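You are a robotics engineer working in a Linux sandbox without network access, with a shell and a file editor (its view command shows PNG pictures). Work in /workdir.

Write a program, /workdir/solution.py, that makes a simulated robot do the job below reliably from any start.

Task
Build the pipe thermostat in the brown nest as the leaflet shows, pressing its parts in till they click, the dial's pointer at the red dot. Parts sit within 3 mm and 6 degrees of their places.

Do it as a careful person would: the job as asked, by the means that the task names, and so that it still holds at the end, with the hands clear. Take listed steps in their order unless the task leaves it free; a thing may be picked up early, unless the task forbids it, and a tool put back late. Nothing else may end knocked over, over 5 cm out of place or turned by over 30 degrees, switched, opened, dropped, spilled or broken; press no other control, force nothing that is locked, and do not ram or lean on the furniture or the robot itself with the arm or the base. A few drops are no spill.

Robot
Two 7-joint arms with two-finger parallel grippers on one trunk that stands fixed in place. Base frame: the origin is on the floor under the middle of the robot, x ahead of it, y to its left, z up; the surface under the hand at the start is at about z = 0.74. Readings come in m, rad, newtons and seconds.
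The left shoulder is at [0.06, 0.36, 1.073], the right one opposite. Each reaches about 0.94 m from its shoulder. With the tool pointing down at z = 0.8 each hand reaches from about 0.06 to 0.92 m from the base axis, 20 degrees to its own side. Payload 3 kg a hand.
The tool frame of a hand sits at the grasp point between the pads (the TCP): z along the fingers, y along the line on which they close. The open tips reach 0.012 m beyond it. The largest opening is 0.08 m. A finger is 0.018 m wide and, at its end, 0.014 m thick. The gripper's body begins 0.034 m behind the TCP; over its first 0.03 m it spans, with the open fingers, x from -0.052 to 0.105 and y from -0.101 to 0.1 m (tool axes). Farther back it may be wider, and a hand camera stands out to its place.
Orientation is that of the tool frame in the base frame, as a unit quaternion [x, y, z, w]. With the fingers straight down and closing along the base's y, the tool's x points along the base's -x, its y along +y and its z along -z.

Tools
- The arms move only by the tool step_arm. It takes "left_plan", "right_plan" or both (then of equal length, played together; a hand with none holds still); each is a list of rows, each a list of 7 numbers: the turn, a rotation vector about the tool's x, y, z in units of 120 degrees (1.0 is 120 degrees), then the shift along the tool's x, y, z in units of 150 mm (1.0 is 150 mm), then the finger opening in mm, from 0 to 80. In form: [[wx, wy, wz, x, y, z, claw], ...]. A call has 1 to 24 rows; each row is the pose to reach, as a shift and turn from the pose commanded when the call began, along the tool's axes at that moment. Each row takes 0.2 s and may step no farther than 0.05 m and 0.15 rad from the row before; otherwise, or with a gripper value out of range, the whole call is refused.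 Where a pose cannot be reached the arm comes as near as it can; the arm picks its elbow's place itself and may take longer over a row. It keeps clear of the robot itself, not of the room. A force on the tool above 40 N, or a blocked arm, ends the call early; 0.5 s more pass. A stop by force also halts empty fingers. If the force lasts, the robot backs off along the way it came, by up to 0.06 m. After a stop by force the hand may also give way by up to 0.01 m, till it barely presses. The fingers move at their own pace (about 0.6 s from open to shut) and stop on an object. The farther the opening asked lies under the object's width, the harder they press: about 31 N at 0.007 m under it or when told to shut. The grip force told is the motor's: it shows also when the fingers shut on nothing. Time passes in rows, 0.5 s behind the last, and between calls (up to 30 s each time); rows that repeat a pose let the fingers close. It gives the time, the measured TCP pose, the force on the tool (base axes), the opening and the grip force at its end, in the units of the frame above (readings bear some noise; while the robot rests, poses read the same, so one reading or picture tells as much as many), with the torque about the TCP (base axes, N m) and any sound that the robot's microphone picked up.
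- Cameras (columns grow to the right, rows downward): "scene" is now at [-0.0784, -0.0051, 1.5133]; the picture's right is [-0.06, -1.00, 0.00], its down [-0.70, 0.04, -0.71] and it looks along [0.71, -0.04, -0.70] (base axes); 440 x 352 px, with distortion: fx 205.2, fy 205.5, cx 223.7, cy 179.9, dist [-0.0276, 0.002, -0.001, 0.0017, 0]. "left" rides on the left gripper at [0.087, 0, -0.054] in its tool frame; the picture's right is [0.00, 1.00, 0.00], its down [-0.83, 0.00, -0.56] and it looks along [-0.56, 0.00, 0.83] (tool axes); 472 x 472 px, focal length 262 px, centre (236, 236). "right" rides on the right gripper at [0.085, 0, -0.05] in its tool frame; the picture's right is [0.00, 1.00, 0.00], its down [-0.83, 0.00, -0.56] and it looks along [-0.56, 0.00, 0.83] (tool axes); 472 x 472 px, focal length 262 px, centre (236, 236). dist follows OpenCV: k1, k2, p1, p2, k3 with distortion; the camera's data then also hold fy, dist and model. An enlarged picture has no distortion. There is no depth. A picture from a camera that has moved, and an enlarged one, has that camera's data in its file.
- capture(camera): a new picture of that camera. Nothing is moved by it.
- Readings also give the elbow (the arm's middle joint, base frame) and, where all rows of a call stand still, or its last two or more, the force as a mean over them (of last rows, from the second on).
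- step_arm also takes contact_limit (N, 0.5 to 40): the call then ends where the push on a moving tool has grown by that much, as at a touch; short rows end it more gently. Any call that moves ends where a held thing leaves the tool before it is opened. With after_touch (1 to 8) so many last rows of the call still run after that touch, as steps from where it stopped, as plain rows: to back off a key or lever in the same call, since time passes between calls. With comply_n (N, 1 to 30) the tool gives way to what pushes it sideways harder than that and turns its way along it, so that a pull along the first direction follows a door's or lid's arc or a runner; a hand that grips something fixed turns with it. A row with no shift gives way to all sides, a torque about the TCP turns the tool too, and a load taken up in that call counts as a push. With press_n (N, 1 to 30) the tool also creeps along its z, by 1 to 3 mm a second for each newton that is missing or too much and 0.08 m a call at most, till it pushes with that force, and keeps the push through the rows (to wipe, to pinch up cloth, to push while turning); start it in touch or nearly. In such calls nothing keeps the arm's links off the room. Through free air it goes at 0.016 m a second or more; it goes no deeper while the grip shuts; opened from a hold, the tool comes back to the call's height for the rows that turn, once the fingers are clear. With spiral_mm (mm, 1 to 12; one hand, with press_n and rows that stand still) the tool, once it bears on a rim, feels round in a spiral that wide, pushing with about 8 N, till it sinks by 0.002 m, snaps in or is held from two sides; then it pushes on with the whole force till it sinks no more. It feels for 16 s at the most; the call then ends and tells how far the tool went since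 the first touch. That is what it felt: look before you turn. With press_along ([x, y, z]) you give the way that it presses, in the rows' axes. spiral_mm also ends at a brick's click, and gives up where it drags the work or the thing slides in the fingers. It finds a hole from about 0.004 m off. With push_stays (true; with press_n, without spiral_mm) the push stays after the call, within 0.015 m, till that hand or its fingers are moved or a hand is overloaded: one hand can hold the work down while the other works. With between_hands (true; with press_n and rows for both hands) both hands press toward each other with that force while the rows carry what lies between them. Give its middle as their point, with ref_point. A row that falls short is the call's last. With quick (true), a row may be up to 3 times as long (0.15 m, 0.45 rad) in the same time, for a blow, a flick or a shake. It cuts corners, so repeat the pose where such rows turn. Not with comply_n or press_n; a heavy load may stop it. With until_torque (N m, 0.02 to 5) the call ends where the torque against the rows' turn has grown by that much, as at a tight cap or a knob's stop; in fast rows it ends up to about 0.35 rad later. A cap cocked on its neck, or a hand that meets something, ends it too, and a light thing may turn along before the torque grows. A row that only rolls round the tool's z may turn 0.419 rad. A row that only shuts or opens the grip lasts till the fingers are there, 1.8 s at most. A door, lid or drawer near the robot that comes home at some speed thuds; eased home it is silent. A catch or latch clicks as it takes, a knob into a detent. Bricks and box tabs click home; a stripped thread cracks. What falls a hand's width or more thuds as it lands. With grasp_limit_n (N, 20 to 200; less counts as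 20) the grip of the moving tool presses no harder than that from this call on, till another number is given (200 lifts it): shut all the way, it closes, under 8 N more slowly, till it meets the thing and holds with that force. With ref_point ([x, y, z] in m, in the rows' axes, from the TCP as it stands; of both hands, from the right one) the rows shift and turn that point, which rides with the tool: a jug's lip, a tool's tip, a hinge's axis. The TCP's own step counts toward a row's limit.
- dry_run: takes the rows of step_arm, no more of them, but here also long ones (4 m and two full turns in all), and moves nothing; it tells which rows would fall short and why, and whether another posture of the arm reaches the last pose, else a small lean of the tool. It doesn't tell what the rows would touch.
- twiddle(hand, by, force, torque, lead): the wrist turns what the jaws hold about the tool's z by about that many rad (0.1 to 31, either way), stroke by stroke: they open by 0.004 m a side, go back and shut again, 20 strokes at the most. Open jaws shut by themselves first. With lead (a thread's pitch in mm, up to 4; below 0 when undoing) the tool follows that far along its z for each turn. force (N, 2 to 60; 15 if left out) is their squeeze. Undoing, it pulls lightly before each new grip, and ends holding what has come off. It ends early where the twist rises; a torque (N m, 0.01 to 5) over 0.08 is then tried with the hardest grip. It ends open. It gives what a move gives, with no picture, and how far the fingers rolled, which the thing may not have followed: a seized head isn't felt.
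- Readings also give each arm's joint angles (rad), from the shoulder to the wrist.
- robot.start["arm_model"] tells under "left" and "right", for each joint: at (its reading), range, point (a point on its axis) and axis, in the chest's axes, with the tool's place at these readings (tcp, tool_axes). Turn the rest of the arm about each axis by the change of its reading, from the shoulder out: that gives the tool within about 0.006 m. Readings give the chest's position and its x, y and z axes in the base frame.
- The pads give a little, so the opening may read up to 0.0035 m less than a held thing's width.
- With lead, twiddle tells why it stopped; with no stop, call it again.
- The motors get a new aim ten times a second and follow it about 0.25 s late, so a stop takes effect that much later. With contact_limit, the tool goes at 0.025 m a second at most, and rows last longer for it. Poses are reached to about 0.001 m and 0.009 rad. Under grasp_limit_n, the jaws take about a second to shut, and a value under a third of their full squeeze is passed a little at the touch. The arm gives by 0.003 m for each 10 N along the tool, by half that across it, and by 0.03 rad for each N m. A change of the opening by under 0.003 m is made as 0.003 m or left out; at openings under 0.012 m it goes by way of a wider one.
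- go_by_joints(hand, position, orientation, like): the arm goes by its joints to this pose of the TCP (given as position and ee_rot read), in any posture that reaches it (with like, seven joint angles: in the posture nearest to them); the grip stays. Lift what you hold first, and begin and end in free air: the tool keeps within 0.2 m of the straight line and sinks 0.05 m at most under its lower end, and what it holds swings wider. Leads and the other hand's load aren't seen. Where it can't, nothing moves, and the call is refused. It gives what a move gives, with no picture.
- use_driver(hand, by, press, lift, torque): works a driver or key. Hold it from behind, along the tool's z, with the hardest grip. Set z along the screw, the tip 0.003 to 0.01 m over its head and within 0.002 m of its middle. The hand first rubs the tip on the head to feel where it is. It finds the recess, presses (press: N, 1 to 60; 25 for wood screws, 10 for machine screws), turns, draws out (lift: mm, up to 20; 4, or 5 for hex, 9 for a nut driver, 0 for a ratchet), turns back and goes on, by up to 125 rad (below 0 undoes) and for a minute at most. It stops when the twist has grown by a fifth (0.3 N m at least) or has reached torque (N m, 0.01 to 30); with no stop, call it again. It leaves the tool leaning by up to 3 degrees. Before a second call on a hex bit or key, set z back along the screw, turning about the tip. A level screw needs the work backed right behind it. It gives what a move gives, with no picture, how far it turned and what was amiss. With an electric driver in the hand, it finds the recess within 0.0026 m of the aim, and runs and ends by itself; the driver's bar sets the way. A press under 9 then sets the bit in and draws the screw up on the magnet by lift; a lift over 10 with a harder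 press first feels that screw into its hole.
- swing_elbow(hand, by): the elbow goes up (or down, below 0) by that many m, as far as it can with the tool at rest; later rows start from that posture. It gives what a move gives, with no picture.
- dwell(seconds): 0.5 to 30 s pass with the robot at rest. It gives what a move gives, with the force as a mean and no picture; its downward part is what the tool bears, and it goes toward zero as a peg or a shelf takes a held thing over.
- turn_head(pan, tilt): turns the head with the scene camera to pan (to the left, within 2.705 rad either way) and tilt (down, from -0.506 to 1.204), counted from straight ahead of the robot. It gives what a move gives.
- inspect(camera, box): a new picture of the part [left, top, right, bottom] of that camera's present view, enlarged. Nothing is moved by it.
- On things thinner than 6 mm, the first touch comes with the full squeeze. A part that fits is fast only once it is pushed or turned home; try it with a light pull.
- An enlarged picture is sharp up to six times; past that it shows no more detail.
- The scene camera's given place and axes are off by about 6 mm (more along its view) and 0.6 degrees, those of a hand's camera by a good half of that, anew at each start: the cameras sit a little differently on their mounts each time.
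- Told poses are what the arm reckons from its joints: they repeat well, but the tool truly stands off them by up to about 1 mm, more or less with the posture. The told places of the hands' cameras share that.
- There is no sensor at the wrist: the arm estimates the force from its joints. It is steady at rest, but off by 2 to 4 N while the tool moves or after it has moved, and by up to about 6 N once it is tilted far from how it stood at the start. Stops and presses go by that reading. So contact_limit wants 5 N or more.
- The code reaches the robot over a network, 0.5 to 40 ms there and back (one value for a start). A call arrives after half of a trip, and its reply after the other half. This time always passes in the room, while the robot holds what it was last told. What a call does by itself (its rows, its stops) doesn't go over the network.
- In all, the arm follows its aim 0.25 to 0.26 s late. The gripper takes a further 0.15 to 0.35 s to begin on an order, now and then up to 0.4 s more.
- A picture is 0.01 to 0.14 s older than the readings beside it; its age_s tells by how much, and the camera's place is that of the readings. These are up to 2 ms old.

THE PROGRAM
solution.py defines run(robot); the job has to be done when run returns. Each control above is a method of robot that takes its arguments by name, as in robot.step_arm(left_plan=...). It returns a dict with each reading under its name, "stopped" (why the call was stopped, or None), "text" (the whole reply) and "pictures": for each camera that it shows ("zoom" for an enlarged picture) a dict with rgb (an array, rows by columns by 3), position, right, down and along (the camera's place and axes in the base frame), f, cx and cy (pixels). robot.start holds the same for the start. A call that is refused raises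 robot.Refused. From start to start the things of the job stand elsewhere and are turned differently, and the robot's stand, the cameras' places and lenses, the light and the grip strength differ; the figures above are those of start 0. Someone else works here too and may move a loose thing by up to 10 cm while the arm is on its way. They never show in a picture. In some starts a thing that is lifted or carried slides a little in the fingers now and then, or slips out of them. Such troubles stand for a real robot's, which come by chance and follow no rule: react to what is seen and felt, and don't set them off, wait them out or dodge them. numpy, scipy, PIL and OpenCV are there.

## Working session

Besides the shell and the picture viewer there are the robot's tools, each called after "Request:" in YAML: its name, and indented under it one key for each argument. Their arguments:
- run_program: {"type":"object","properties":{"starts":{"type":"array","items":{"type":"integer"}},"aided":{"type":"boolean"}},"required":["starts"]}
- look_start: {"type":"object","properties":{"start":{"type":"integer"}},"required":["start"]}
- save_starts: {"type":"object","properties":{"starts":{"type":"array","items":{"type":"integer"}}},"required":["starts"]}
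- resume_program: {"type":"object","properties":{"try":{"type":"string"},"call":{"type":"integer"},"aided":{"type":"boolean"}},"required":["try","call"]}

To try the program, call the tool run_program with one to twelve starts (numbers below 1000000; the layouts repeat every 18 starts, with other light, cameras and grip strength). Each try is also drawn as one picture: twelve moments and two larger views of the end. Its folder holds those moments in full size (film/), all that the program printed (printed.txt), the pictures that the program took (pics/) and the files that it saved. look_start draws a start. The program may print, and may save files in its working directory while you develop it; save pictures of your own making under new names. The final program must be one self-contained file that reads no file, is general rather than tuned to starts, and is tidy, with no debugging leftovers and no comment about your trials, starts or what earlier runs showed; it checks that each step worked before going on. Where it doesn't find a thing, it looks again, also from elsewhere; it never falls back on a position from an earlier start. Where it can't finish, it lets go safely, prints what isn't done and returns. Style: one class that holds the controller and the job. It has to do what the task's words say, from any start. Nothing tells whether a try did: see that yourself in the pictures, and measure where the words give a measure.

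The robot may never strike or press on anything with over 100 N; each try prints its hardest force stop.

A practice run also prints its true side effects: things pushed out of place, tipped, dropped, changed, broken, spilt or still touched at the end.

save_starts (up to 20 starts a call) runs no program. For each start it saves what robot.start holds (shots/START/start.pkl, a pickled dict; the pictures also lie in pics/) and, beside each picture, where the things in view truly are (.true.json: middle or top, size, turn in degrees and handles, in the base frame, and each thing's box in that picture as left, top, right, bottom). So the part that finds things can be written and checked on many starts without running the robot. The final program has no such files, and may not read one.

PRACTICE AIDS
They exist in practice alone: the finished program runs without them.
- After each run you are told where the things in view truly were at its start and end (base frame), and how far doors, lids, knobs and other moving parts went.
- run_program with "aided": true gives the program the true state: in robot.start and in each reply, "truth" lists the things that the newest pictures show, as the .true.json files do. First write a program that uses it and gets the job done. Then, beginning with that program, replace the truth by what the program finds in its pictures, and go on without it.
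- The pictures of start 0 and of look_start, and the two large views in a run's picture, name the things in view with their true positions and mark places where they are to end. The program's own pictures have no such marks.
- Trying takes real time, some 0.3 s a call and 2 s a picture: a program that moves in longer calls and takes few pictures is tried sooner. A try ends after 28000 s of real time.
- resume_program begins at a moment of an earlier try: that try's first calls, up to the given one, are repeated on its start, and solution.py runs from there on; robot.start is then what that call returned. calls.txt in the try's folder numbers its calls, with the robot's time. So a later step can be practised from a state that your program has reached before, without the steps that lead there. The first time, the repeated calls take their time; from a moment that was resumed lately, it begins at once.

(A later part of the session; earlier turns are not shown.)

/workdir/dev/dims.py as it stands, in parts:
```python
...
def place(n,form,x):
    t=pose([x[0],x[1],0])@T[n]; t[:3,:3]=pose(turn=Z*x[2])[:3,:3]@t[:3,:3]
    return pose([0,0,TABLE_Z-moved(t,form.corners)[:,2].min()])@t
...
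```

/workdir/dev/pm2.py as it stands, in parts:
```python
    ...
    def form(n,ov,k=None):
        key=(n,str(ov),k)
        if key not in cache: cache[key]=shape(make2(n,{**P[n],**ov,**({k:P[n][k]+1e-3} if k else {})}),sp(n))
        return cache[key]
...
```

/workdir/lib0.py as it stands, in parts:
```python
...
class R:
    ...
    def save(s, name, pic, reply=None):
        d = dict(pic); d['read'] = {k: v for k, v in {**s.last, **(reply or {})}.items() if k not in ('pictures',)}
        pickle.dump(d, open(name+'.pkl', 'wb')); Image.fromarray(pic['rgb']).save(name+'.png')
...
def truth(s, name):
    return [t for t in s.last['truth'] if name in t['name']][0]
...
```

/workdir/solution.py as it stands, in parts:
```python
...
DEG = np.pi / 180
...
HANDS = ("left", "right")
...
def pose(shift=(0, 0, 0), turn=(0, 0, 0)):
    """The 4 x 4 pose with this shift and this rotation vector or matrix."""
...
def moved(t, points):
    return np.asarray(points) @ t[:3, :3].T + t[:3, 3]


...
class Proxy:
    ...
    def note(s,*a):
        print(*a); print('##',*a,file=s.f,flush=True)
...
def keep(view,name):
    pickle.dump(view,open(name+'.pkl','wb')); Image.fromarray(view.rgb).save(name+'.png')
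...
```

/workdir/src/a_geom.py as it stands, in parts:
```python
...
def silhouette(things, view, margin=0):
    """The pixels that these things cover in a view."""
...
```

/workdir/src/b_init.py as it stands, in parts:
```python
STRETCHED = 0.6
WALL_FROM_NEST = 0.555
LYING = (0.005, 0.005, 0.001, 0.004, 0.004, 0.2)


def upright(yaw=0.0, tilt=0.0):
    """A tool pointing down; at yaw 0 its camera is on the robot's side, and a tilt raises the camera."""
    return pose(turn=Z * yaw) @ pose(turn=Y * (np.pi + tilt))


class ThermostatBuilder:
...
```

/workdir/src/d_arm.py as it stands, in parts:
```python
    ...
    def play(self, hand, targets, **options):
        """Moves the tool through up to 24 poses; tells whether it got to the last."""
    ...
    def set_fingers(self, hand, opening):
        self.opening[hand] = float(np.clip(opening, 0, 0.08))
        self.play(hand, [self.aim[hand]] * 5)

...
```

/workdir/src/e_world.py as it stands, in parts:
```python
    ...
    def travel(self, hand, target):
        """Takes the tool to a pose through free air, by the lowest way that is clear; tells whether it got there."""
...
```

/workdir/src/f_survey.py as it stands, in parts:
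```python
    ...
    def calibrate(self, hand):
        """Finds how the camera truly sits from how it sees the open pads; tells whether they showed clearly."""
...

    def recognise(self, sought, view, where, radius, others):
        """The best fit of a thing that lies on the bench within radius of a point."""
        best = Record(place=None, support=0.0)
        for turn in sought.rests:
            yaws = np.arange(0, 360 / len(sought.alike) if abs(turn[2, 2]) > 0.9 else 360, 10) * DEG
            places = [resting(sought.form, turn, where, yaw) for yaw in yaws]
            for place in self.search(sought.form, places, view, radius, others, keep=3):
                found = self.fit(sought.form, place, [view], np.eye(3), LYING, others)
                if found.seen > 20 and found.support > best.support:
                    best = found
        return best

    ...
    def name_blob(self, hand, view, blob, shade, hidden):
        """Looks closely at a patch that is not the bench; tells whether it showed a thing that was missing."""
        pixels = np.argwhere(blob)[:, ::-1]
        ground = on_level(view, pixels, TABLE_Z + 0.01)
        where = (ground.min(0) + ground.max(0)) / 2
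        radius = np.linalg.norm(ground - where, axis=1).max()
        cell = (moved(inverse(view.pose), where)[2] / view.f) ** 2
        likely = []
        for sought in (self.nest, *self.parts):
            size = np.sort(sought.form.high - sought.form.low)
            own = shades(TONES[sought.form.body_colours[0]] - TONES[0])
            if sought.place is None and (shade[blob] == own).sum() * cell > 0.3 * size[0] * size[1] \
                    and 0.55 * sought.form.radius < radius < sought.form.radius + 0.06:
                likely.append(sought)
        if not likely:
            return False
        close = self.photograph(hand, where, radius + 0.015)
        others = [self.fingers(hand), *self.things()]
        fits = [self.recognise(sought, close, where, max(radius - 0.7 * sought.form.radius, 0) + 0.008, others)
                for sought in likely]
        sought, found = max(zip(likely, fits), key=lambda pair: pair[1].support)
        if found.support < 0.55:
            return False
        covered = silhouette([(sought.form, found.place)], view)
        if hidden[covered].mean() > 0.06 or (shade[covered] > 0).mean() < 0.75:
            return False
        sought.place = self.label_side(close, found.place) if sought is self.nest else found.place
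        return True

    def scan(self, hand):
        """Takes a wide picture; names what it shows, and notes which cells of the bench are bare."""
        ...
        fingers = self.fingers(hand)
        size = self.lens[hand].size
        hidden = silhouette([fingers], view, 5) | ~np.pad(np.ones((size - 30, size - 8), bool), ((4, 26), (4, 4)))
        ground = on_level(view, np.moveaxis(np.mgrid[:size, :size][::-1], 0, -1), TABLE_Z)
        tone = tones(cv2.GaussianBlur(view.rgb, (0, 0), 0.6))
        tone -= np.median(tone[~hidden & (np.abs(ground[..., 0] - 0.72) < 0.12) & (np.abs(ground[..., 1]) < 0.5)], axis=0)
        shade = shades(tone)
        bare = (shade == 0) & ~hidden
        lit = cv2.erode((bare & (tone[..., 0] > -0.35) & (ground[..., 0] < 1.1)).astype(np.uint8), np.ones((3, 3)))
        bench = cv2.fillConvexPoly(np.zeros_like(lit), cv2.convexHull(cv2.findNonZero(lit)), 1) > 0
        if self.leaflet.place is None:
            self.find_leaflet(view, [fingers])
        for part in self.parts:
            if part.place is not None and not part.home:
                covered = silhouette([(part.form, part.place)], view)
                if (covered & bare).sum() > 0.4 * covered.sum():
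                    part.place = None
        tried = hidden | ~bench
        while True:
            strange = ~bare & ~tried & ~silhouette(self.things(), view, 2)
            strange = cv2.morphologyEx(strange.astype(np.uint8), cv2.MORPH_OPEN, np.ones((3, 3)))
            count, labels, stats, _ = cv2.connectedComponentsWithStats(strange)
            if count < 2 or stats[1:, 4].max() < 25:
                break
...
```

```bash
cd /workdir && python - <<'EOF'
s=open('src/f_survey.py').read()
s=s.replace('''    def recognise(self, sought, view, where, radius, others):
        """The best fit of a thing that lies on the bench within radius of a point."""
        best = Record(place=None, support=0.0)
        for turn in sought.rests:
''','''    def recognise(self, sought, view, where, radius, others, enough=1.0):
        """The best fit of a thing that lies on the bench within radius of a point."""
        best = Record(place=None, support=0.0)
        for turn in sought.rests:
            if best.support > enough:
                break
''')
old=s[s.index("        fits = [self.recognise(sought, close"):s.index("        covered = silhouette([(sought.form, found.place)], view)")]
new='''        fits = []
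        for sought in sorted(likely, key=lambda item: abs(item.form.radius - radius)):
            leeway = max(radius - 0.7 * sought.form.radius, 0) + 0.008
            fits.append((sought, self.recognise(sought, close, where, leeway, others, enough=0.75)))
            if fits[-1][1].support > 0.75:
                break
        sought, found = max(fits, key=lambda pair: pair[1].support)
        if found.support < 0.55:
            return False
'''
s=s.replace(old,new).replace("(shade[covered] > 0).mean() < 0.75","(shade[covered] > 0).mean() < 0.6").replace("> 0.4 * covered.sum()","> 0.55 * covered.sum()")
old=s[s.index("        lit = cv2.erode("):s.index("        if self.leaflet.place is None:")]
new='''        lit = bare & (tone[..., 0] > -0.25)
        ahead = np.abs(ground[..., 1] - view.pose[1, 3]) < 0.15
        front = next(x for x in np.arange(0.45, 1.0, 0.005)
                     if x > 0.7 or np.mean([0, *lit[ahead & (np.abs(ground[..., 0] - x) < 0.003)]]) > 0.5)
        bench = (ground[..., 0] > front + 0.005) & (ground[..., 0] < 1.05) & (np.abs(ground[..., 1]) < 0.75)
'''
s=s.replace(old,new)
s+='''
    def survey(self, wanted=()):
        """Looks over the whole bench, and from other places too while a wanted thing is missing."""
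        self.bare[:], self.unknown[:] = False, False
        for k, (hand, x, y, z, yaw) in enumerate(OUTLOOKS):
            if k >= 3 and all(sought.place is not None for sought in wanted):
                break
            self.use(hand)
            self.set_fingers(hand, 0.014)
            if self.travel(hand, pose([x, y, z]) @ upright(yaw * DEG, 5 * DEG)):
                self.scan(hand)
        return all(sought.place is not None for sought in wanted)
'''
open('src/f_survey.py','w').write(s)
s=open('src/b_init.py').read()
s=s.replace('STRETCHED = 0.6\n','''STRETCHED = 0.6
OUTLOOKS = [("right", 0.69, 0.0, 1.03, 0), ("right", 0.69, -0.3, 1.03, 0), ("left", 0.69, 0.3, 1.03, 0),
            ("left", 0.74, 0.14, 1.04, 0), ("right", 0.74, -0.16, 1.04, 0), ("right", 0.66, -0.42, 1.0, -30),
            ("left", 0.62, 0.0, 0.94, 0), ("left", 0.66, 0.34, 0.98, 20)]
''')
open('src/b_init.py','w').write(s)
s=open('src/d_arm.py').read()
s=s.replace('''        self.opening[hand] = float(np.clip(opening, 0, 0.08))
        self.play(hand, [self.aim[hand]] * 5)''','''        if opening != self.opening[hand]:
            self.opening[hand] = opening
            self.play(hand, [self.aim[hand]] * 5)''')
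open('src/d_arm.py','w').write(s)
EOF
cat > dev/build.py <<'EOF'
import sys,os
W='/workdir/'
names=sorted(f for f in os.listdir(W+'src') if f.endswith('.py'))
out=''
for n in names:
    out+=('\n\n' if n=='b_init.py' else '\n' if n>'b_init.py' else '')+open(W+'src/'+n).read()
for e in sys.argv[1:]:
    if e=='final': out+='\n\ndef run(robot):\n    ThermostatBuilder(robot).build()\n'
    else: out+=open(W+'dev/'+e+'.py').read()
compile(out,'s','exec'); open(W+'solution.py','w').write(out); print(len(out.split('\n')),'lines')
EOF
cat > dev/exp3.py <<'EOF'
class Dev(ThermostatBuilder):
    n=0
    def recognise(s,sought,view,where,radius,others,enough=1.0):
        t=time.time(); r=ThermostatBuilder.recognise(s,sought,view,where,radius,others,enough)
        s.robot.note('rec',s.n,sought.name,np.round(where,3),round(radius,3),'%.2f'%r.support,'%.1fs'%(time.time()-t))
        pickle.dump((sought.name,view,where,radius,[(p.name,p.place) for p in (s.nest,s.leaflet,*s.parts)],r),open(f'rec{s.n}.pkl','wb')); s.n+=1
        return r
    def capture(s,h):
        v=ThermostatBuilder.capture(s,h); keep(v,f'cap{s.robot.n}'); return v
def run(robot):
    robot=Proxy(robot); robot.note=lambda *a: print('##',*a,file=robot.f,flush=True); s=Dev(robot); t=time.time()
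    print('cal',[s.calibrate(h) for h in HANDS],s.survey([s.nest,s.leaflet,*s.parts]),'%.0fs'%(time.time()-t))
    line=''
    for p in (s.nest,s.leaflet):
        line+=f' {p.name} '+('None' if p.place is None else '%s %.0f'%(np.round(p.place[:2,3],3),np.degrees(np.arctan2(-p.place[0,1],p.place[1,1]))))
    for p in s.parts:
        tr=[x for n,x in robot.truth.items() if p.name in n]
        if p.place is None: line+=f' {p.name[:4]}:NONE'
        else: line+=' %s:%s/%d'%(p.name[:4],'%.1f'%(1000*np.linalg.norm(moved(p.place,p.form.middle)-tr[0]['centre'])) if tr else '?',int(np.argmax([r[2]@p.place[2,:3] for r in p.rests])))
    print(line)
    pickle.dump(([p.place for p in (s.nest,s.leaflet,*s.parts)],s.bare,s.unknown,robot.start,robot.truth,s.state),open('world.pkl','wb'))
    im=np.dstack([np.clip((s.heights.plain-.74)*3000,0,255),s.bare*90,(s.unknown&~s.bare)*255]).astype('u1')[300:900,200:1400][::-1,::-1]
    Image.fromarray(im).save('map.png')
EOF
python dev/build.py proxy exp3
```

```text
953 lines
```

Request:
run_program:
  starts: [18,19,23]
  aided: true

```text
start 18: the program ran to its end; ended at 25 s after 25 calls; force stops 0; side effects: none; picture: runs/012_start18/film.png
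truly, at the start (base frame, m): black base shell middle [0.733, 0.208, 0.748], turned -167.0 degrees; brown bimetal switch middle [0.844, 0.358, 0.754], turned -146.0 degrees; white terminal block middle [0.64, -0.034, 0.749], turned -127.0 degrees; orange pilot light middle [0.58, -0.018, 0.746], turned -158.0 degrees; black cable grommet middle [0.663, -0.148, 0.749], turned 65.0 degrees; cream cover middle [0.8, -0.394, 0.754], turned -23.0 degrees; black dial middle [0.737, -0.225, 0.747], turned 12.0 degrees
truly, at the end (base frame, m): black base shell middle [0.733, 0.208, 0.748], turned -167.0 degrees; brown bimetal switch middle [0.844, 0.358, 0.754], turned -146.0 degrees; white terminal block middle [0.64, -0.034, 0.749], turned -127.0 degrees; orange pilot light middle [0.58, -0.018, 0.746], turned -158.0 degrees; black cable grommet middle [0.663, -0.148, 0.749], turned 65.0 degrees; cream cover middle [0.8, -0.394, 0.754], turned -23.0 degrees; black dial middle [0.737, -0.225, 0.747], turned 12.0 degrees; yellow test lead middle [0.669, -0.57, 0.742]
cal [np.True_, np.True_] True 21s
 nest [ 0.769 -0.015] -90 leaflet [0.889 0.011] -18 base:1.4/0 swit:2.6/0 term:0.5/0 pilo:1.1/0 grom:0.6/0 cove:0.9/0 dial:0.6/0

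start 19: the program ran to its end; ended at 48 s after 48 calls; force stops 0; side effects: none; picture: runs/012_start19/film.png
truly, at the start (base frame, m): black base shell middle [0.667, 0.37, 0.748], turned 100.0 degrees; brown bimetal switch middle [0.81, 0.266, 0.754], turned -72.0 degrees; white terminal block middle [0.787, 0.338, 0.749], turned 10.0 degrees; orange pilot light middle [0.867, 0.047, 0.746], turned -70.0 degrees; black cable grommet middle [0.677, -0.321, 0.749], turned -80.0 degrees; cream cover middle [0.674, -0.07, 0.754], turned -179.0 degrees; black dial middle [0.76, -0.174, 0.747], turned 57.0 degrees; yellow sample thermostat middle [0.782, -0.448, 0.745], turned -90.0 degrees; yellow test lead middle [0.669, -0.47, 0.742]; yellow test plug middle [0.78, -0.492, 0.745], turned -90.0 degrees
truly, at the end (base frame, m): black base shell middle [0.667, 0.37, 0.748], turned 100.0 degrees; brown bimetal switch middle [0.81, 0.266, 0.754], turned -72.0 degrees; white terminal block middle [0.787, 0.338, 0.749], turned 10.0 degrees; orange pilot light middle [0.867, 0.047, 0.746], turned -70.0 degrees; black cable grommet middle [0.677, -0.321, 0.749], turned -80.0 degrees; cream cover middle [0.674, -0.07, 0.754], turned -179.0 degrees; black dial middle [0.76, -0.174, 0.747], turned 57.0 degrees; yellow test lead middle [0.669, -0.47, 0.742]; yellow sample thermostat middle [0.782, -0.448, 0.745], turned -90.0 degrees; yellow test plug middle [0.78, -0.492, 0.745], turned -90.0 degrees; red test lead middle [0.673, -0.56, 0.742]; red sample thermostat middle [0.79, -0.538, 0.745], turned -90.0 degrees; red test plug middle [0.787, -0.582, 0.745], turned -90.0 degrees
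cal [np.True_, np.True_] True 53s
 nest [0.769 0.085] -90 leaflet [0.927 0.018] 7 base:0.8/0 swit:1.1/0 term:1.7/0 pilo:2.1/0 grom:0.9/0 cove:1.0/0 dial:1.0/0

start 23: the program ran to its end; ended at 25 s after 26 calls; force stops 0; side effects: none; picture: runs/012_start23/film.png
truly, at the start (base frame, m): black base shell middle [0.823, 0.324, 0.748], turned 38.0 degrees; brown bimetal switch middle [0.678, 0.078, 0.754], turned 178.0 degrees; white terminal block middle [0.83, 0.23, 0.749], turned -61.0 degrees; orange pilot light middle [0.829, -0.082, 0.746], turned 119.0 degrees; black cable grommet middle [0.79, -0.028, 0.749], turned 17.0 degrees; cream cover middle [0.716, -0.116, 0.754], turned -170.0 degrees; black dial middle [0.687, -0.22, 0.747], turned -127.0 degrees; yellow test lead middle [0.669, -0.47, 0.742]; yellow sample thermostat middle [0.782, -0.448, 0.745], turned -90.0 degrees
truly, at the end (base frame, m): black base shell middle [0.823, 0.324, 0.748], turned 38.0 degrees; brown bimetal switch middle [0.678, 0.078, 0.754], turned 178.0 degrees; white terminal block middle [0.83, 0.23, 0.749], turned -61.0 degrees; orange pilot light middle [0.829, -0.082, 0.746], turned 119.0 degrees; black cable grommet middle [0.79, -0.028, 0.749], turned 17.0 degrees; cream cover middle [0.716, -0.116, 0.754], turned -170.0 degrees; black dial middle [0.687, -0.22, 0.747], turned -127.0 degrees; yellow test lead middle [0.669, -0.47, 0.742]; red test lead middle [0.673, -0.56, 0.742]; leaflet middle [1.024, 0.107, 0.873], turned -96.0 degrees
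cal [np.True_, np.True_] True 23s
 nest [0.771 0.085] -90 leaflet [0.931 0.115] -5 base:5.0/0 swit:2.2/0 term:4.8/0 pilo:1.5/0 grom:4.0/0 cove:1.9/0 dial:1.2/0
```

```bash
cd /workdir && grep -h "^## rec" runs/012_start19/log.txt | cut -c7- | head -40 | paste - - | column -t | cut -c1-170; grep -h "^## rec" runs/012_start23/log.txt | cut -c7- | paste - - ; python - <<'EOF'
from PIL import Image
import glob
fs=sorted(glob.glob('/workdir/runs/012_start19/cap*.png'),key=lambda f:int(f.split('cap')[-1][:-4]))[2:5]
W=Image.new('RGB',(1416,472+600))
for k,f in enumerate([fs[2],fs[0],fs[1]]): W.paste(Image.open(f).rotate(180),(472*k,0))
W.paste(Image.open('/workdir/runs/012_start19/map.png'),(100,472)); W.save('/workdir/view/m.png')
EOF
```

```text
 0 nest [0.771 0.086 0.75 ] 0.041 1.00 0.3s	 1 base shell [ 0.721 -0.12   0.75 ] 0.029 0.08 0.6s
 2 cover [ 0.721 -0.12   0.75 ] 0.031 0.99 0.2s	 3 base shell [0.822 0.319 0.75 ] 0.028 0.87 0.5s
 4 switch [0.682 0.08  0.75 ] 0.015 0.83 0.2s	 5 pilot light [ 0.688 -0.22   0.75 ] 0.013 0.15 0.2s
 6 grommet [ 0.688 -0.22   0.75 ] 0.015 0.31 0.8s	 7 dial [ 0.688 -0.22   0.75 ] 0.01 0.91 0.2s
 8 terminal block [0.834 0.233 0.75 ] 0.02 0.95 0.6s	 9 pilot light [ 0.83  -0.083  0.75 ] 0.015 0.97 0.2s
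 10 grommet [ 0.79  -0.029  0.75 ] 0.008 0.96 0.2s	 11 grommet [ 0.731 -0.58   0.75 ] 0.063 0.50 0.9s
 12 grommet [ 0.792 -0.026  0.75 ] 0.011 0.91 0.2s	bash: column: command not found
```

View /workdir/view/m.png

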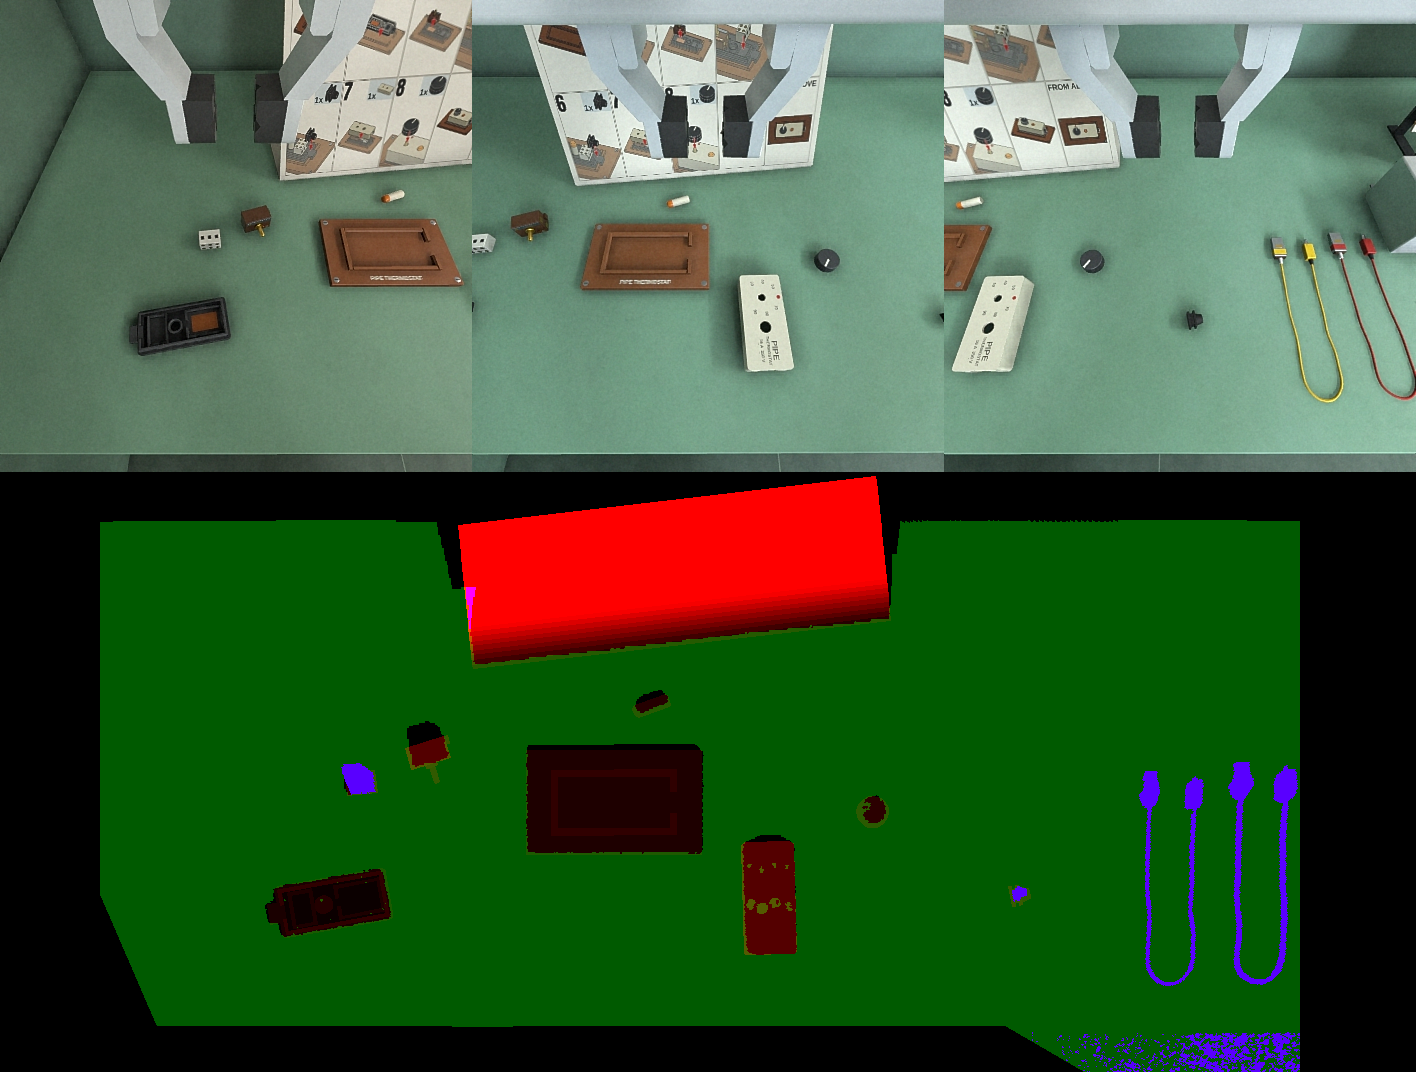

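```bash
cd /workdir && wc -l src/*.py && cat src/a_geom.py src/a_parts.py
```

```text
  246 src/a_geom.py
  152 src/a_parts.py
   34 src/b_init.py
  138 src/c_vision.py
  123 src/d_arm.py
   69 src/e_world.py
  133 src/f_survey.py
  895 total
"""Builds the pipe thermostat in its nest.

Every part is known by its shape.  The hand cameras fit these shapes to what they see, a planner
picks grips that the arms can reach, and each part is pressed home and checked before the next.
Lengths are in metres, except in the shapes and grips, which are given in millimetres.
"""
from types import SimpleNamespace as Record

import cv2
import numpy as np
from scipy.spatial.transform import Rotation

MM = 0.001
DEG = np.pi / 180
X, Y, Z = np.eye(3)
HANDS = ("left", "right")
SIDES = (-1, 1)
TABLE_Z = 0.74
MAP_CORNER, MAP_SIZE = np.array([0.2, -0.8]), (1100, 1600)  # the map of the bench has cells of 1 mm
GAP = 3 * MM  # between an open finger and the part
COLOURS = {"table": (110, 150, 130), "black": (42, 43, 47), "white": (195, 198, 192), "brown": (88, 62, 50),
           "nest": (140, 88, 62), "orange": (200, 112, 52), "brass": (150, 132, 50), "red": (180, 60, 60),
           "steel": (135, 145, 148)}


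# ---------------------------------------------------------------------------------- poses

def pose(shift=(0, 0, 0), turn=(0, 0, 0)):
    """The 4 x 4 pose with this shift and this rotation vector or matrix."""
    result = np.eye(4)
    turn = np.array(turn, float)
    result[:3, :3] = turn if turn.ndim == 2 else Rotation.from_rotvec(turn).as_matrix()
    result[:3, 3] = shift
    return result


def inverse(t):
    return pose(-t[:3, :3].T @ t[:3, 3], t[:3, :3].T)


def moved(t, points):
    return np.asarray(points) @ t[:3, :3].T + t[:3, 3]


def carried(poses, points):
    """The points as each of many poses carries them."""
    return points @ poses[:, :3, :3].transpose(0, 2, 1) + poses[:, None, :3, 3]


def raised(t, height):
    return pose(Z * height) @ t


def twist(t):
    """Shift and rotation vector of a pose, as six numbers."""
    return np.r_[t[:3, 3], Rotation.from_matrix(t[:3, :3]).as_rotvec()]


def unit(vectors):
    return vectors / (np.linalg.norm(vectors, axis=-1, keepdims=True) + 1e-12)


# --------------------------------------------------------------------------------- shapes

def loft(rings, colour, rounding=0.0):
    """A convex body through rings of corners: its corners, face planes and edges."""
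    rings = np.array(rings, float) * MM
    count, size = rings.shape[:2]
    corners = rings.reshape(-1, 3)
    index = np.arange(count * size).reshape(count, size)
    faces = [index[0], index[-1]] + [index[[k, k, k + 1, k + 1], [i, (i + 1) % size, (i + 1) % size, i]]
                                     for k in range(count - 1) for i in range(size)]
    planes, sides = [], {}
    for face in faces:
        ring = corners[face] - corners[face].mean(0)
        normal = np.cross(ring, np.roll(ring, -1, 0)).sum(0)
        normal /= np.linalg.norm(normal) * np.sign(normal @ (corners[face].mean(0) - corners.mean(0)))
        planes.append(np.r_[normal, -normal @ corners[face].mean(0)])
        for a, b in zip(face, np.roll(face, -1)):
            sides.setdefault((min(a, b), max(a, b)), []).append(normal)
    edges = [(corners[a], corners[b], *normals) for (a, b), normals in sides.items()]
    return Record(corners=corners, planes=np.array(planes), edges=edges, colour=colour, under=None,
                  rounding=rounding * MM)


def decal(outline, normal, colour, under):
    """A flat patch of one colour on a face of another."""
    corners = np.array(outline, float) * MM
    edges = [(a, b, normal, unit(np.cross(b - a, normal)) * np.sign(np.cross(b - a, normal) @ (a - corners.mean(0))))
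             for a, b in zip(corners, np.roll(corners, -1, 0))]
    return Record(corners=corners, planes=None, edges=edges, colour=colour, under=under, rounding=0.0)


def screen(body):
    """A body that hides things, but whose own edges are not looked for."""
    body.edges = []
    return body


def rectangle(a0, a1, b0, b1, level, axis=2, radius=0.0):
    """Outline across an axis; a and b are the other two axes in their order."""
    outline = np.array([(a1, b1), (a0, b1), (a0, b0), (a1, b0)], float)
    if radius:
        angles = (np.arange(4)[:, None] + np.linspace(0, 1, 4)) * np.pi / 2
        centres = outline - radius * np.sign(outline - outline.mean(0))
        outline = (centres[:, None] + radius * np.stack([np.cos(angles), np.sin(angles)], -1)).reshape(-1, 2)
    return np.insert(outline, axis, level, axis=1)


def circle(a, b, radius, level, axis=2, sides=24):
    angles = np.arange(sides) * 2 * np.pi / sides
    return np.insert(np.c_[a + radius * np.cos(angles), b + radius * np.sin(angles)], axis, level, axis=1)


def box(x0, x1, y0, y1, z0, z1, colour, rounding=0.0, radius=0.0):
    return loft([rectangle(x0, x1, y0, y1, z, 2, radius) for z in (z0, z1)], colour, rounding)


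def lathe(profile, colour, a=0.0, b=0.0, axis=2):
    return loft([circle(a, b, radius, level, axis) for radius, level in profile], colour)


def rail(axis, start, end, profile, colour):
    """A bar along x or y with a cross-section of (sideways, height) corners."""
    return loft([np.insert(np.array(profile, float), axis, level, axis=1) for level in (start, end)], colour)


def fence(x, half_x, half_y, thick, z0, z1, bevel, colour, gap=0.0, outward=False):
    """Four bevelled walls round a pocket; the wall at +x may have a gap."""
    def section(inner, side):
        inside, outside = inner, inner + side * thick
        if outward:
            inside, outside, side = outside, inside, -side
        return [(inside, z0), (outside, z0), (outside, z1), (inside + side * bevel, z1), (inside, z1 - bevel)]

    wide = half_y + thick
    ends = [(-wide, -gap), (gap, wide)] if gap else [(-wide, wide)]
    return ([rail(0, x - half_x, x + half_x, section(side * half_y, side), colour) for side in SIDES]
            + [rail(1, -wide, wide, section(x - half_x, -1), colour)]
            + [rail(1, a, b, section(x + half_x, 1), colour) for a, b in ends])


def depth_in(body, points):
    """How deep each point lies in a convex body; below zero outside it."""
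    return -(points @ body.planes[:, :3].T + body.planes[:, 3]).max(-1)


def shape(pieces, spacing=1.0):
    """Joins bodies and decals into one shape with sample points along the edges that lie bare."""
    names = list(COLOURS)
    bodies = [piece for piece in pieces if piece.planes is not None]
    table = []
    for piece in pieces:
        rows = []
        for a, b, first, second in piece.edges:
            count = max(1, int(np.linalg.norm(b - a) / (spacing * MM) + 0.41))
            tail = [*unit(b - a), *first, *second, piece.rounding, names.index(piece.colour),
                    names.index(piece.under) if piece.under else -1]
            rows += [[*(a + (b - a) * (k + 0.5) / count), *tail] for k in range(count)]
        rows = np.reshape(rows, (-1, 15))
        for body in bodies:
            if piece.under is None and body is not piece and body.colour == piece.colour:
                for out, back in ((slice(6, 9), slice(9, 12)), (slice(9, 12), slice(6, 9))):
                    aside = unit(rows[:, back] - rows[:, out] * (rows[:, out] * rows[:, back]).sum(1, keepdims=True))
                    rows = rows[depth_in(body, rows[:, :3] + 0.02 * MM * (rows[:, out] - 4 * aside)) < 0]
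        table.append(rows)
    rows = np.vstack(table)
    corners = np.vstack([body.corners for body in bodies])
    return Record(points=rows[:, :3], along=rows[:, 3:6], first=rows[:, 6:9], second=rows[:, 9:12],
                  rounding=rows[:, 12], colour=rows[:, 13].astype(int), under=rows[:, 14].astype(int),
                  bodies=bodies, planes=np.vstack([body.planes for body in bodies]),
                  starts=np.cumsum([0] + [len(body.planes) for body in bodies[:-1]]),
                  body_colours=np.array([names.index(body.colour) for body in bodies]),
                  corners=corners, low=corners.min(0), high=corners.max(0),
                  middle=(corners.min(0) + corners.max(0)) / 2,
                  radius=np.linalg.norm(np.ptp(corners, axis=0)) / 2)


def cast(things, eye, targets):
    """Distance from the eye to the first body on the ray through each target, and that body's colour."""
    rays = unit(targets - eye)
    depth, colour = np.full(len(rays), np.inf), np.zeros(len(rays), int)
    for form, place in things:
        near = np.flatnonzero(np.linalg.norm(np.cross(rays, moved(place, form.middle) - eye), axis=1) < form.radius)
        offset = (moved(inverse(place), eye) @ form.planes[:, :3].T + form.planes[:, 3])[None]
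        slope = rays[near] @ place[:3, :3] @ form.planes[:, :3].T
        slope[np.abs(slope) < 1e-9] = 1e-9
        crossing = -offset / slope
        enter = np.maximum.reduceat(np.where(slope < 0, crossing, -np.inf), form.starts, axis=1)
        leave = np.minimum.reduceat(np.where(slope > 0, crossing, np.inf), form.starts, axis=1)
        enter[(enter > leave) | (enter < 0)] = np.inf
        nearer = enter.min(1) < depth[near]
        depth[near[nearer]], colour[near[nearer]] = enter.min(1)[nearer], form.body_colours[enter.argmin(1)][nearer]
    return depth, colour


def project(view, points):
    local = moved(inverse(view.pose), points)
    return view.centre + view.f * local[..., :2] / np.maximum(local[..., 2:], 1e-3)


def on_level(view, pixels, z):
    """Where the rays through these pixels meet the level z."""
    rays = np.insert((np.asarray(pixels, float) - view.centre) / view.f, 2, 1.0, axis=-1) @ view.pose[:3, :3].T
    return view.pose[:3, 3] + rays * (z - view.pose[2, 3]) / np.minimum(rays[..., 2:], -1e-3)


def silhouette(things, view, margin=0):
    """The pixels that these things cover in a view."""
    mask = np.zeros(view.rgb.shape[:2], np.uint8)
    for form, place in things:
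        for body in form.bodies:
            pixels = np.clip(project(view, moved(place, body.corners)), -2e4, 2e4)
            cv2.fillConvexPoly(mask, cv2.convexHull(np.round(pixels).astype(np.int32)), 1)
    return widened(mask, margin) > 0


def widened(image, radius):
    return cv2.dilate(image, cv2.getStructuringElement(cv2.MORPH_ELLIPSE, (2 * int(radius) + 1,) * 2))


def cells(points):
    """The cells of the bench's map that these points lie over."""
    index = np.clip(((points[..., :2] - MAP_CORNER) / MM + 0.5).astype(np.int32), 0, np.array(MAP_SIZE) - 1)
    return index[..., 0], index[..., 1]


def resting(form, turn, where, yaw):
    """The pose of a shape that lies on the bench, turned so, with its middle over a point."""
    place = pose(turn=Z * yaw) @ pose(turn=turn)
    middle = moved(place, form.middle)
    return pose([where[0] - middle[0], where[1] - middle[1], TABLE_Z - moved(place, form.corners)[:, 2].min()]) @ place


def tones(rgb):
    """Brightness, redness and yellowness on a log scale, so that steps do not depend on the light."""
    r, g, b = np.moveaxis(np.log(np.asarray(rgb, np.float32) + 18), -1, 0)
    return np.stack([(r + g + b) / 3, 2.5 * (r - g), 1.2 * (g - b)], -1)


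def shades(tone):
    """Sorts tones, taken relative to the table's, into table (0), dark (1), light (2) and brown (3)."""
    return np.select([tone[..., 1] < 0.3, tone[..., 1] > 0.9, tone[..., 0] > 0], [0, 3, 2], 1)


TONES = tones(list(COLOURS.values()))


# ------------------------------------------------------------------------------ the things

def nest_shape():
    screws = [decal(circle(81 * a, 45 * b, 3.95, 10.4, sides=12), Z, "steel", "nest") for a in SIDES for b in SIDES]
    return shape([box(-87.7, 87.7, -51.8, 51.8, 0, 10, "nest", 0.8), *screws,
                  *fence(0, 56.4, 26.4, 6.1, 10, 16, 2, "nest", 11)], 2.0)


def leaflet_shape():
    return shape([box(0, 5, -210, 210, z, z + 9.9, "white") for z in np.arange(30) * 9.9], 6.0)


def base_shape():
    def flank(z):
        return np.vstack([rectangle(-56, 56, -26, 26, z, 2, 3.8)[:8], [(-56, 19.7, z), (56, 19.7, z)]])

    return shape([box(-56, 56, -26, 26, 0, 4, "black", radius=3.8), box(55, 66, -10, 10, 0, 9, "black", 0.8),
                  *[loft([flank(z) * (1, side, 1) for z in (4, 9)], "black") for side in SIDES],
                  *[box(49.7 * side, 56 * side, -19.7, 19.7, 4, 9, "black") for side in SIDES],
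                  *fence(0, 49.7, 19.7, 3, 9, 16, 1.2, "black", 7.2, outward=True),
                  *fence(-26, 20.3, 14.3, 2.8, 4, 10, 1.5, "black", 4.4), *fence(32, 9.3, 15.3, 2.8, 4, 10, 1.5, "black"),
                  lathe([(8.9, 4), (8.9, 12)], "black", 10),
                  decal(rectangle(-42.1, -9.9, -10.1, 10.1, 4.1), Z, "orange", "black")], 1.5)


def switch_shape():
    tabs = [decal(rectangle(4.7 * side, 11 * side, 11, 19, 20.2, 0), X, "brass", "brown") for side in SIDES]
    return shape([box(-20, 20, -14, 14, 0, 22, "brown", 1), box(19, 24, -3.9, 3.9, 0, 8, "brown", 0.5), *tabs,
                  lathe([(6, 22), (6, 25.1)], "brass"), lathe([(2.8, 25.1), (2.8, 41), (1.9, 42)], "brass")], 0.8)


def terminal_shape():
    marks = []
    for side in SIDES:
        for y in (-10, 0, 10):
            marks += [decal(rectangle(y - 2.65, y + 2.65, 9.7, 15, 9.05 * side, 0), side * X, "black", "white"),
                      decal(circle(4.6 * side, y, 2.8, 22.3, sides=12), Z, "brass", "white")]
    return shape([box(-9, 9, -15, 15, 0, 22, "white", 0.8), *marks], 0.8)


def pilot_shape():
    return shape([lathe([(4.95, 0), (6.05, 1.1), (6.05, 28)], "white"),
                  lathe([(6.05, 28), (6.05, 34.15), (3.9, 36.6)], "orange")], 0.8)


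def grommet_shape():
    return shape([*[box(2 * side, 5.2 * side, -10, 10, 0, 18.8, "black", 1) for side in SIDES],
                  box(-2, 2, -6.7, 6.7, 0, 17.7, "black"), lathe([(7.85, 5.2), (5.3, 14)], "black", 0, 8.4, 0)], 0.7)


def cover_shape():
    return shape([box(-56, 56, -26, 26, 0, 28, "white", radius=3.8), decal(circle(-26, 0, 4.9, 28), Z, "black", "white"),
                  decal(circle(10, 0, 6.9, 28), Z, "black", "white"),
                  decal(circle(-26, 21, 2.4, 28, sides=12), Z, "red", "white")], 1.5)


def dial_shape():
    return shape([lathe([(15.75, 0), (15.75, 14.05), (14.8, 15.25)], "black"),
                  decal(rectangle(-1.26, 1.26, 1.9, 14.65, 15.35), Z, "white", "black")], 0.7)


def finger_shape(opening):
    """The two grooved pads and the fingers behind them, in the tool's frame."""
    tip = [(4.43 + 4.35 * np.cos(a), 7.37 + 4.35 * np.sin(a)) for a in np.linspace(0, np.pi / 2, 4)]
    outline = [(8.78, -5.8), *tip, *[(-x, z) for x, z in tip[::-1]], (-8.78, -5.8)]

    def ring(corners, y, mirror=1):
        return np.insert(np.array(corners) * (mirror, 1), 1, side * (opening / MM / 2 + y), axis=1)

    def quarters(groove):
        return ([(8.78, 3 + groove), *tip, (groove, 11.72), (groove, 3 + groove)],
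                [(8.78, 3 - groove), (8.78, -5.8), (groove, -5.8), (groove, 3 - groove)])

    def band(z, inner, outer, half):
        return rectangle(-half, half, side * (opening / MM / 2 + inner), side * (opening / MM / 2 + outer), z)

    pieces = []
    for side in SIDES:
        pieces += [loft([ring(face, 0, mirror), ring(foot, 1.54, mirror)], "black")
                   for face, foot in zip(quarters(2.2), quarters(0)) for mirror in SIDES]
        pieces += [loft([ring(outline, 1.54), ring(outline, 9.5)], "black"),
                   *[screen(loft(rings, "table")) for rings in (
                       [ring(outline, 9.5), ring(outline, 14.3)], [band(-5.8, 8.5, 16, 8.8), band(-24, 17, 28, 10.5)],
                       [band(-24, 8, 28, 10.5), band(-36, 0, 28, 10.5)])]]
    return shape(pieces, 0.7)


def hand_points(width):
    """Points over the hand that opens from this width: fine ones on the fingers, coarse ones on its body."""
    def block(xs, ys, zs):
        return np.stack(np.meshgrid(xs, ys, zs), -1).reshape(-1, 3)

    tip = [(8.8, z) for z in (-6, -3, 0, 3, 6)] + [(8.6, 8.8), (7.5, 10.6), (5.5, 11.8), (3, 12), (1, 12)]
    finger = [(x * side, y, z) for x, z in tip for side in SIDES for y in np.linspace(0.8, 14.3 + GAP / MM, 7)]
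    for z, inner, outer in ((-9, 9, 18), (-13, 11, 21), (-18, 13, 24), (-24, 8, 28), (-30, 2, 28)):
        finger += list(block((-10.5, -3.5, 3.5, 10.5), np.linspace(inner, outer + GAP / MM, 4), z))
    finger = np.array(finger) + Y * width / MM / 2
    across = np.linspace(-102, 102, 21)
    body = [block((-22, -11, 0, 11, 22), across, -34), block((-29, 29), across, (-50, -70, -95)),
            block((-14, 0, 14), (-102, 102), (-50, -70, -95)), block((-52, -42, -32), (-18, -6, 6, 18), (-45, -60, -90)),
            *[block(x, (-21, -10, 0, 10, 21), z) for x, z in ((94, -48.6), (86, -54), (78, -59), (102, -61), (111, -74),
                                                               (95, -90), (64, -66), (50, -66), (38, -66))]]
    return Record(fine=np.vstack([finger, finger * (1, -1, 1)]) * MM, coarse=np.vstack(body) * MM)


def grips_of(form, holds):
    """All tool poses on a part for its holds: closing axis, width, middle, and how far the pads may sit back."""
    angles = (np.arange(4)[:, None] * 90 + [-35, -30, -20, -10, 0, 10, 20, 30, 35, 45]).ravel() * DEG
    groups = []
    for axis, width, middle, backs in holds:
        points, poses, costs = hand_points(width * MM), [], []
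        own = np.vstack([points.fine, points.coarse])
        start = unit(np.cross(axis, Z if abs(axis[2]) < 0.5 else X))
        for angle in angles:
            way = Rotation.from_rotvec(axis * angle).apply(start)
            for side in SIDES:
                for back in backs:
                    poses.append(pose((np.array(middle) - way * (back + 3)) * MM,
                                      np.c_[np.cross(side * axis, way), side * axis, way]))
                    costs.append(0.03 * back)
        poses = np.array(poses)
        cloud = carried(poses, own)
        free = np.all([depth_in(body, cloud).max(1) < -0.3 * MM for body in form.bodies], axis=0)
        groups.append(Record(width=width * MM, points=points, poses=poses[free], costs=np.array(costs)[free]))
    return groups


def thing(name, form, ups, seat=(0, 0, 0), holds=(), symmetry=1):
    """A thing of the job; ups are its own axes that can point up when it lies on the bench."""
    return Record(name=name, form=form, seat=pose(np.array(seat) * MM), grips=grips_of(form, holds), place=None,
                  rests=[Rotation.align_vectors([Z], [up])[0].as_matrix() for up in ups], home=False,
                  alike=np.array([pose(turn=Z * 2 * np.pi * k / symmetry) for k in range(symmetry)]))


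def part_list():
    """The parts in the leaflet's order, with their seats in the nest's frame."""
    spokes = [np.array([np.cos(a), np.sin(a), 0]) for a in np.arange(12) * 15 * DEG]
    near, deep = range(0, 7, 2), range(2, 13, 2)
    return [
        thing("base shell", base_shape(), [Z], (0, 0, 10), [(Y, 45.4, (0, 0, 18.2), np.arange(1, 6) * 0.7)]),
        thing("switch", switch_shape(), [Y, Z, -Y, X], (-26, 0, 14),
              [(Y, 28, (0, 0, 12), deep), (X, 40, (0, 0, 14), deep), (Z, 22, (-15.8, 0, 11), near)]),
        thing("terminal block", terminal_shape(), [X, Z, Y, -Z], (32, 0, 14),
              [(Y, 30, (0, 0, 11), deep), (X, 18, (0, 0, 11), deep), (Z, 22, (0, 0, 11), deep)], 2),
        thing("pilot light", pilot_shape(), [X, Z], (10, 0, 14),
              [(Y, 12, (0, 0, 22), deep), (Z, 36.6, (0, 0, 18.3), (4, 5, 6, 7))], 24),
        thing("grommet", grommet_shape(), [Z, X, Y, -Y, -Z], (51.2, 0, 19),
              [(Y, 20, (0, 0, 9.4), deep), (X, 19.2, (4.4, 0, 8.4), near), (Z, 18.8, (0, 0, 9.4), near)]),
        thing("cover", cover_shape(), [Z], (0, 0, 19), [(Y, 52, (0, 0, 16), deep)]),
        thing("dial", dial_shape(), [Z], (-26, 0, 47.5), [(axis, 31.4, (0, 0, 8), (2, 4, 6)) for axis in spokes])]
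```

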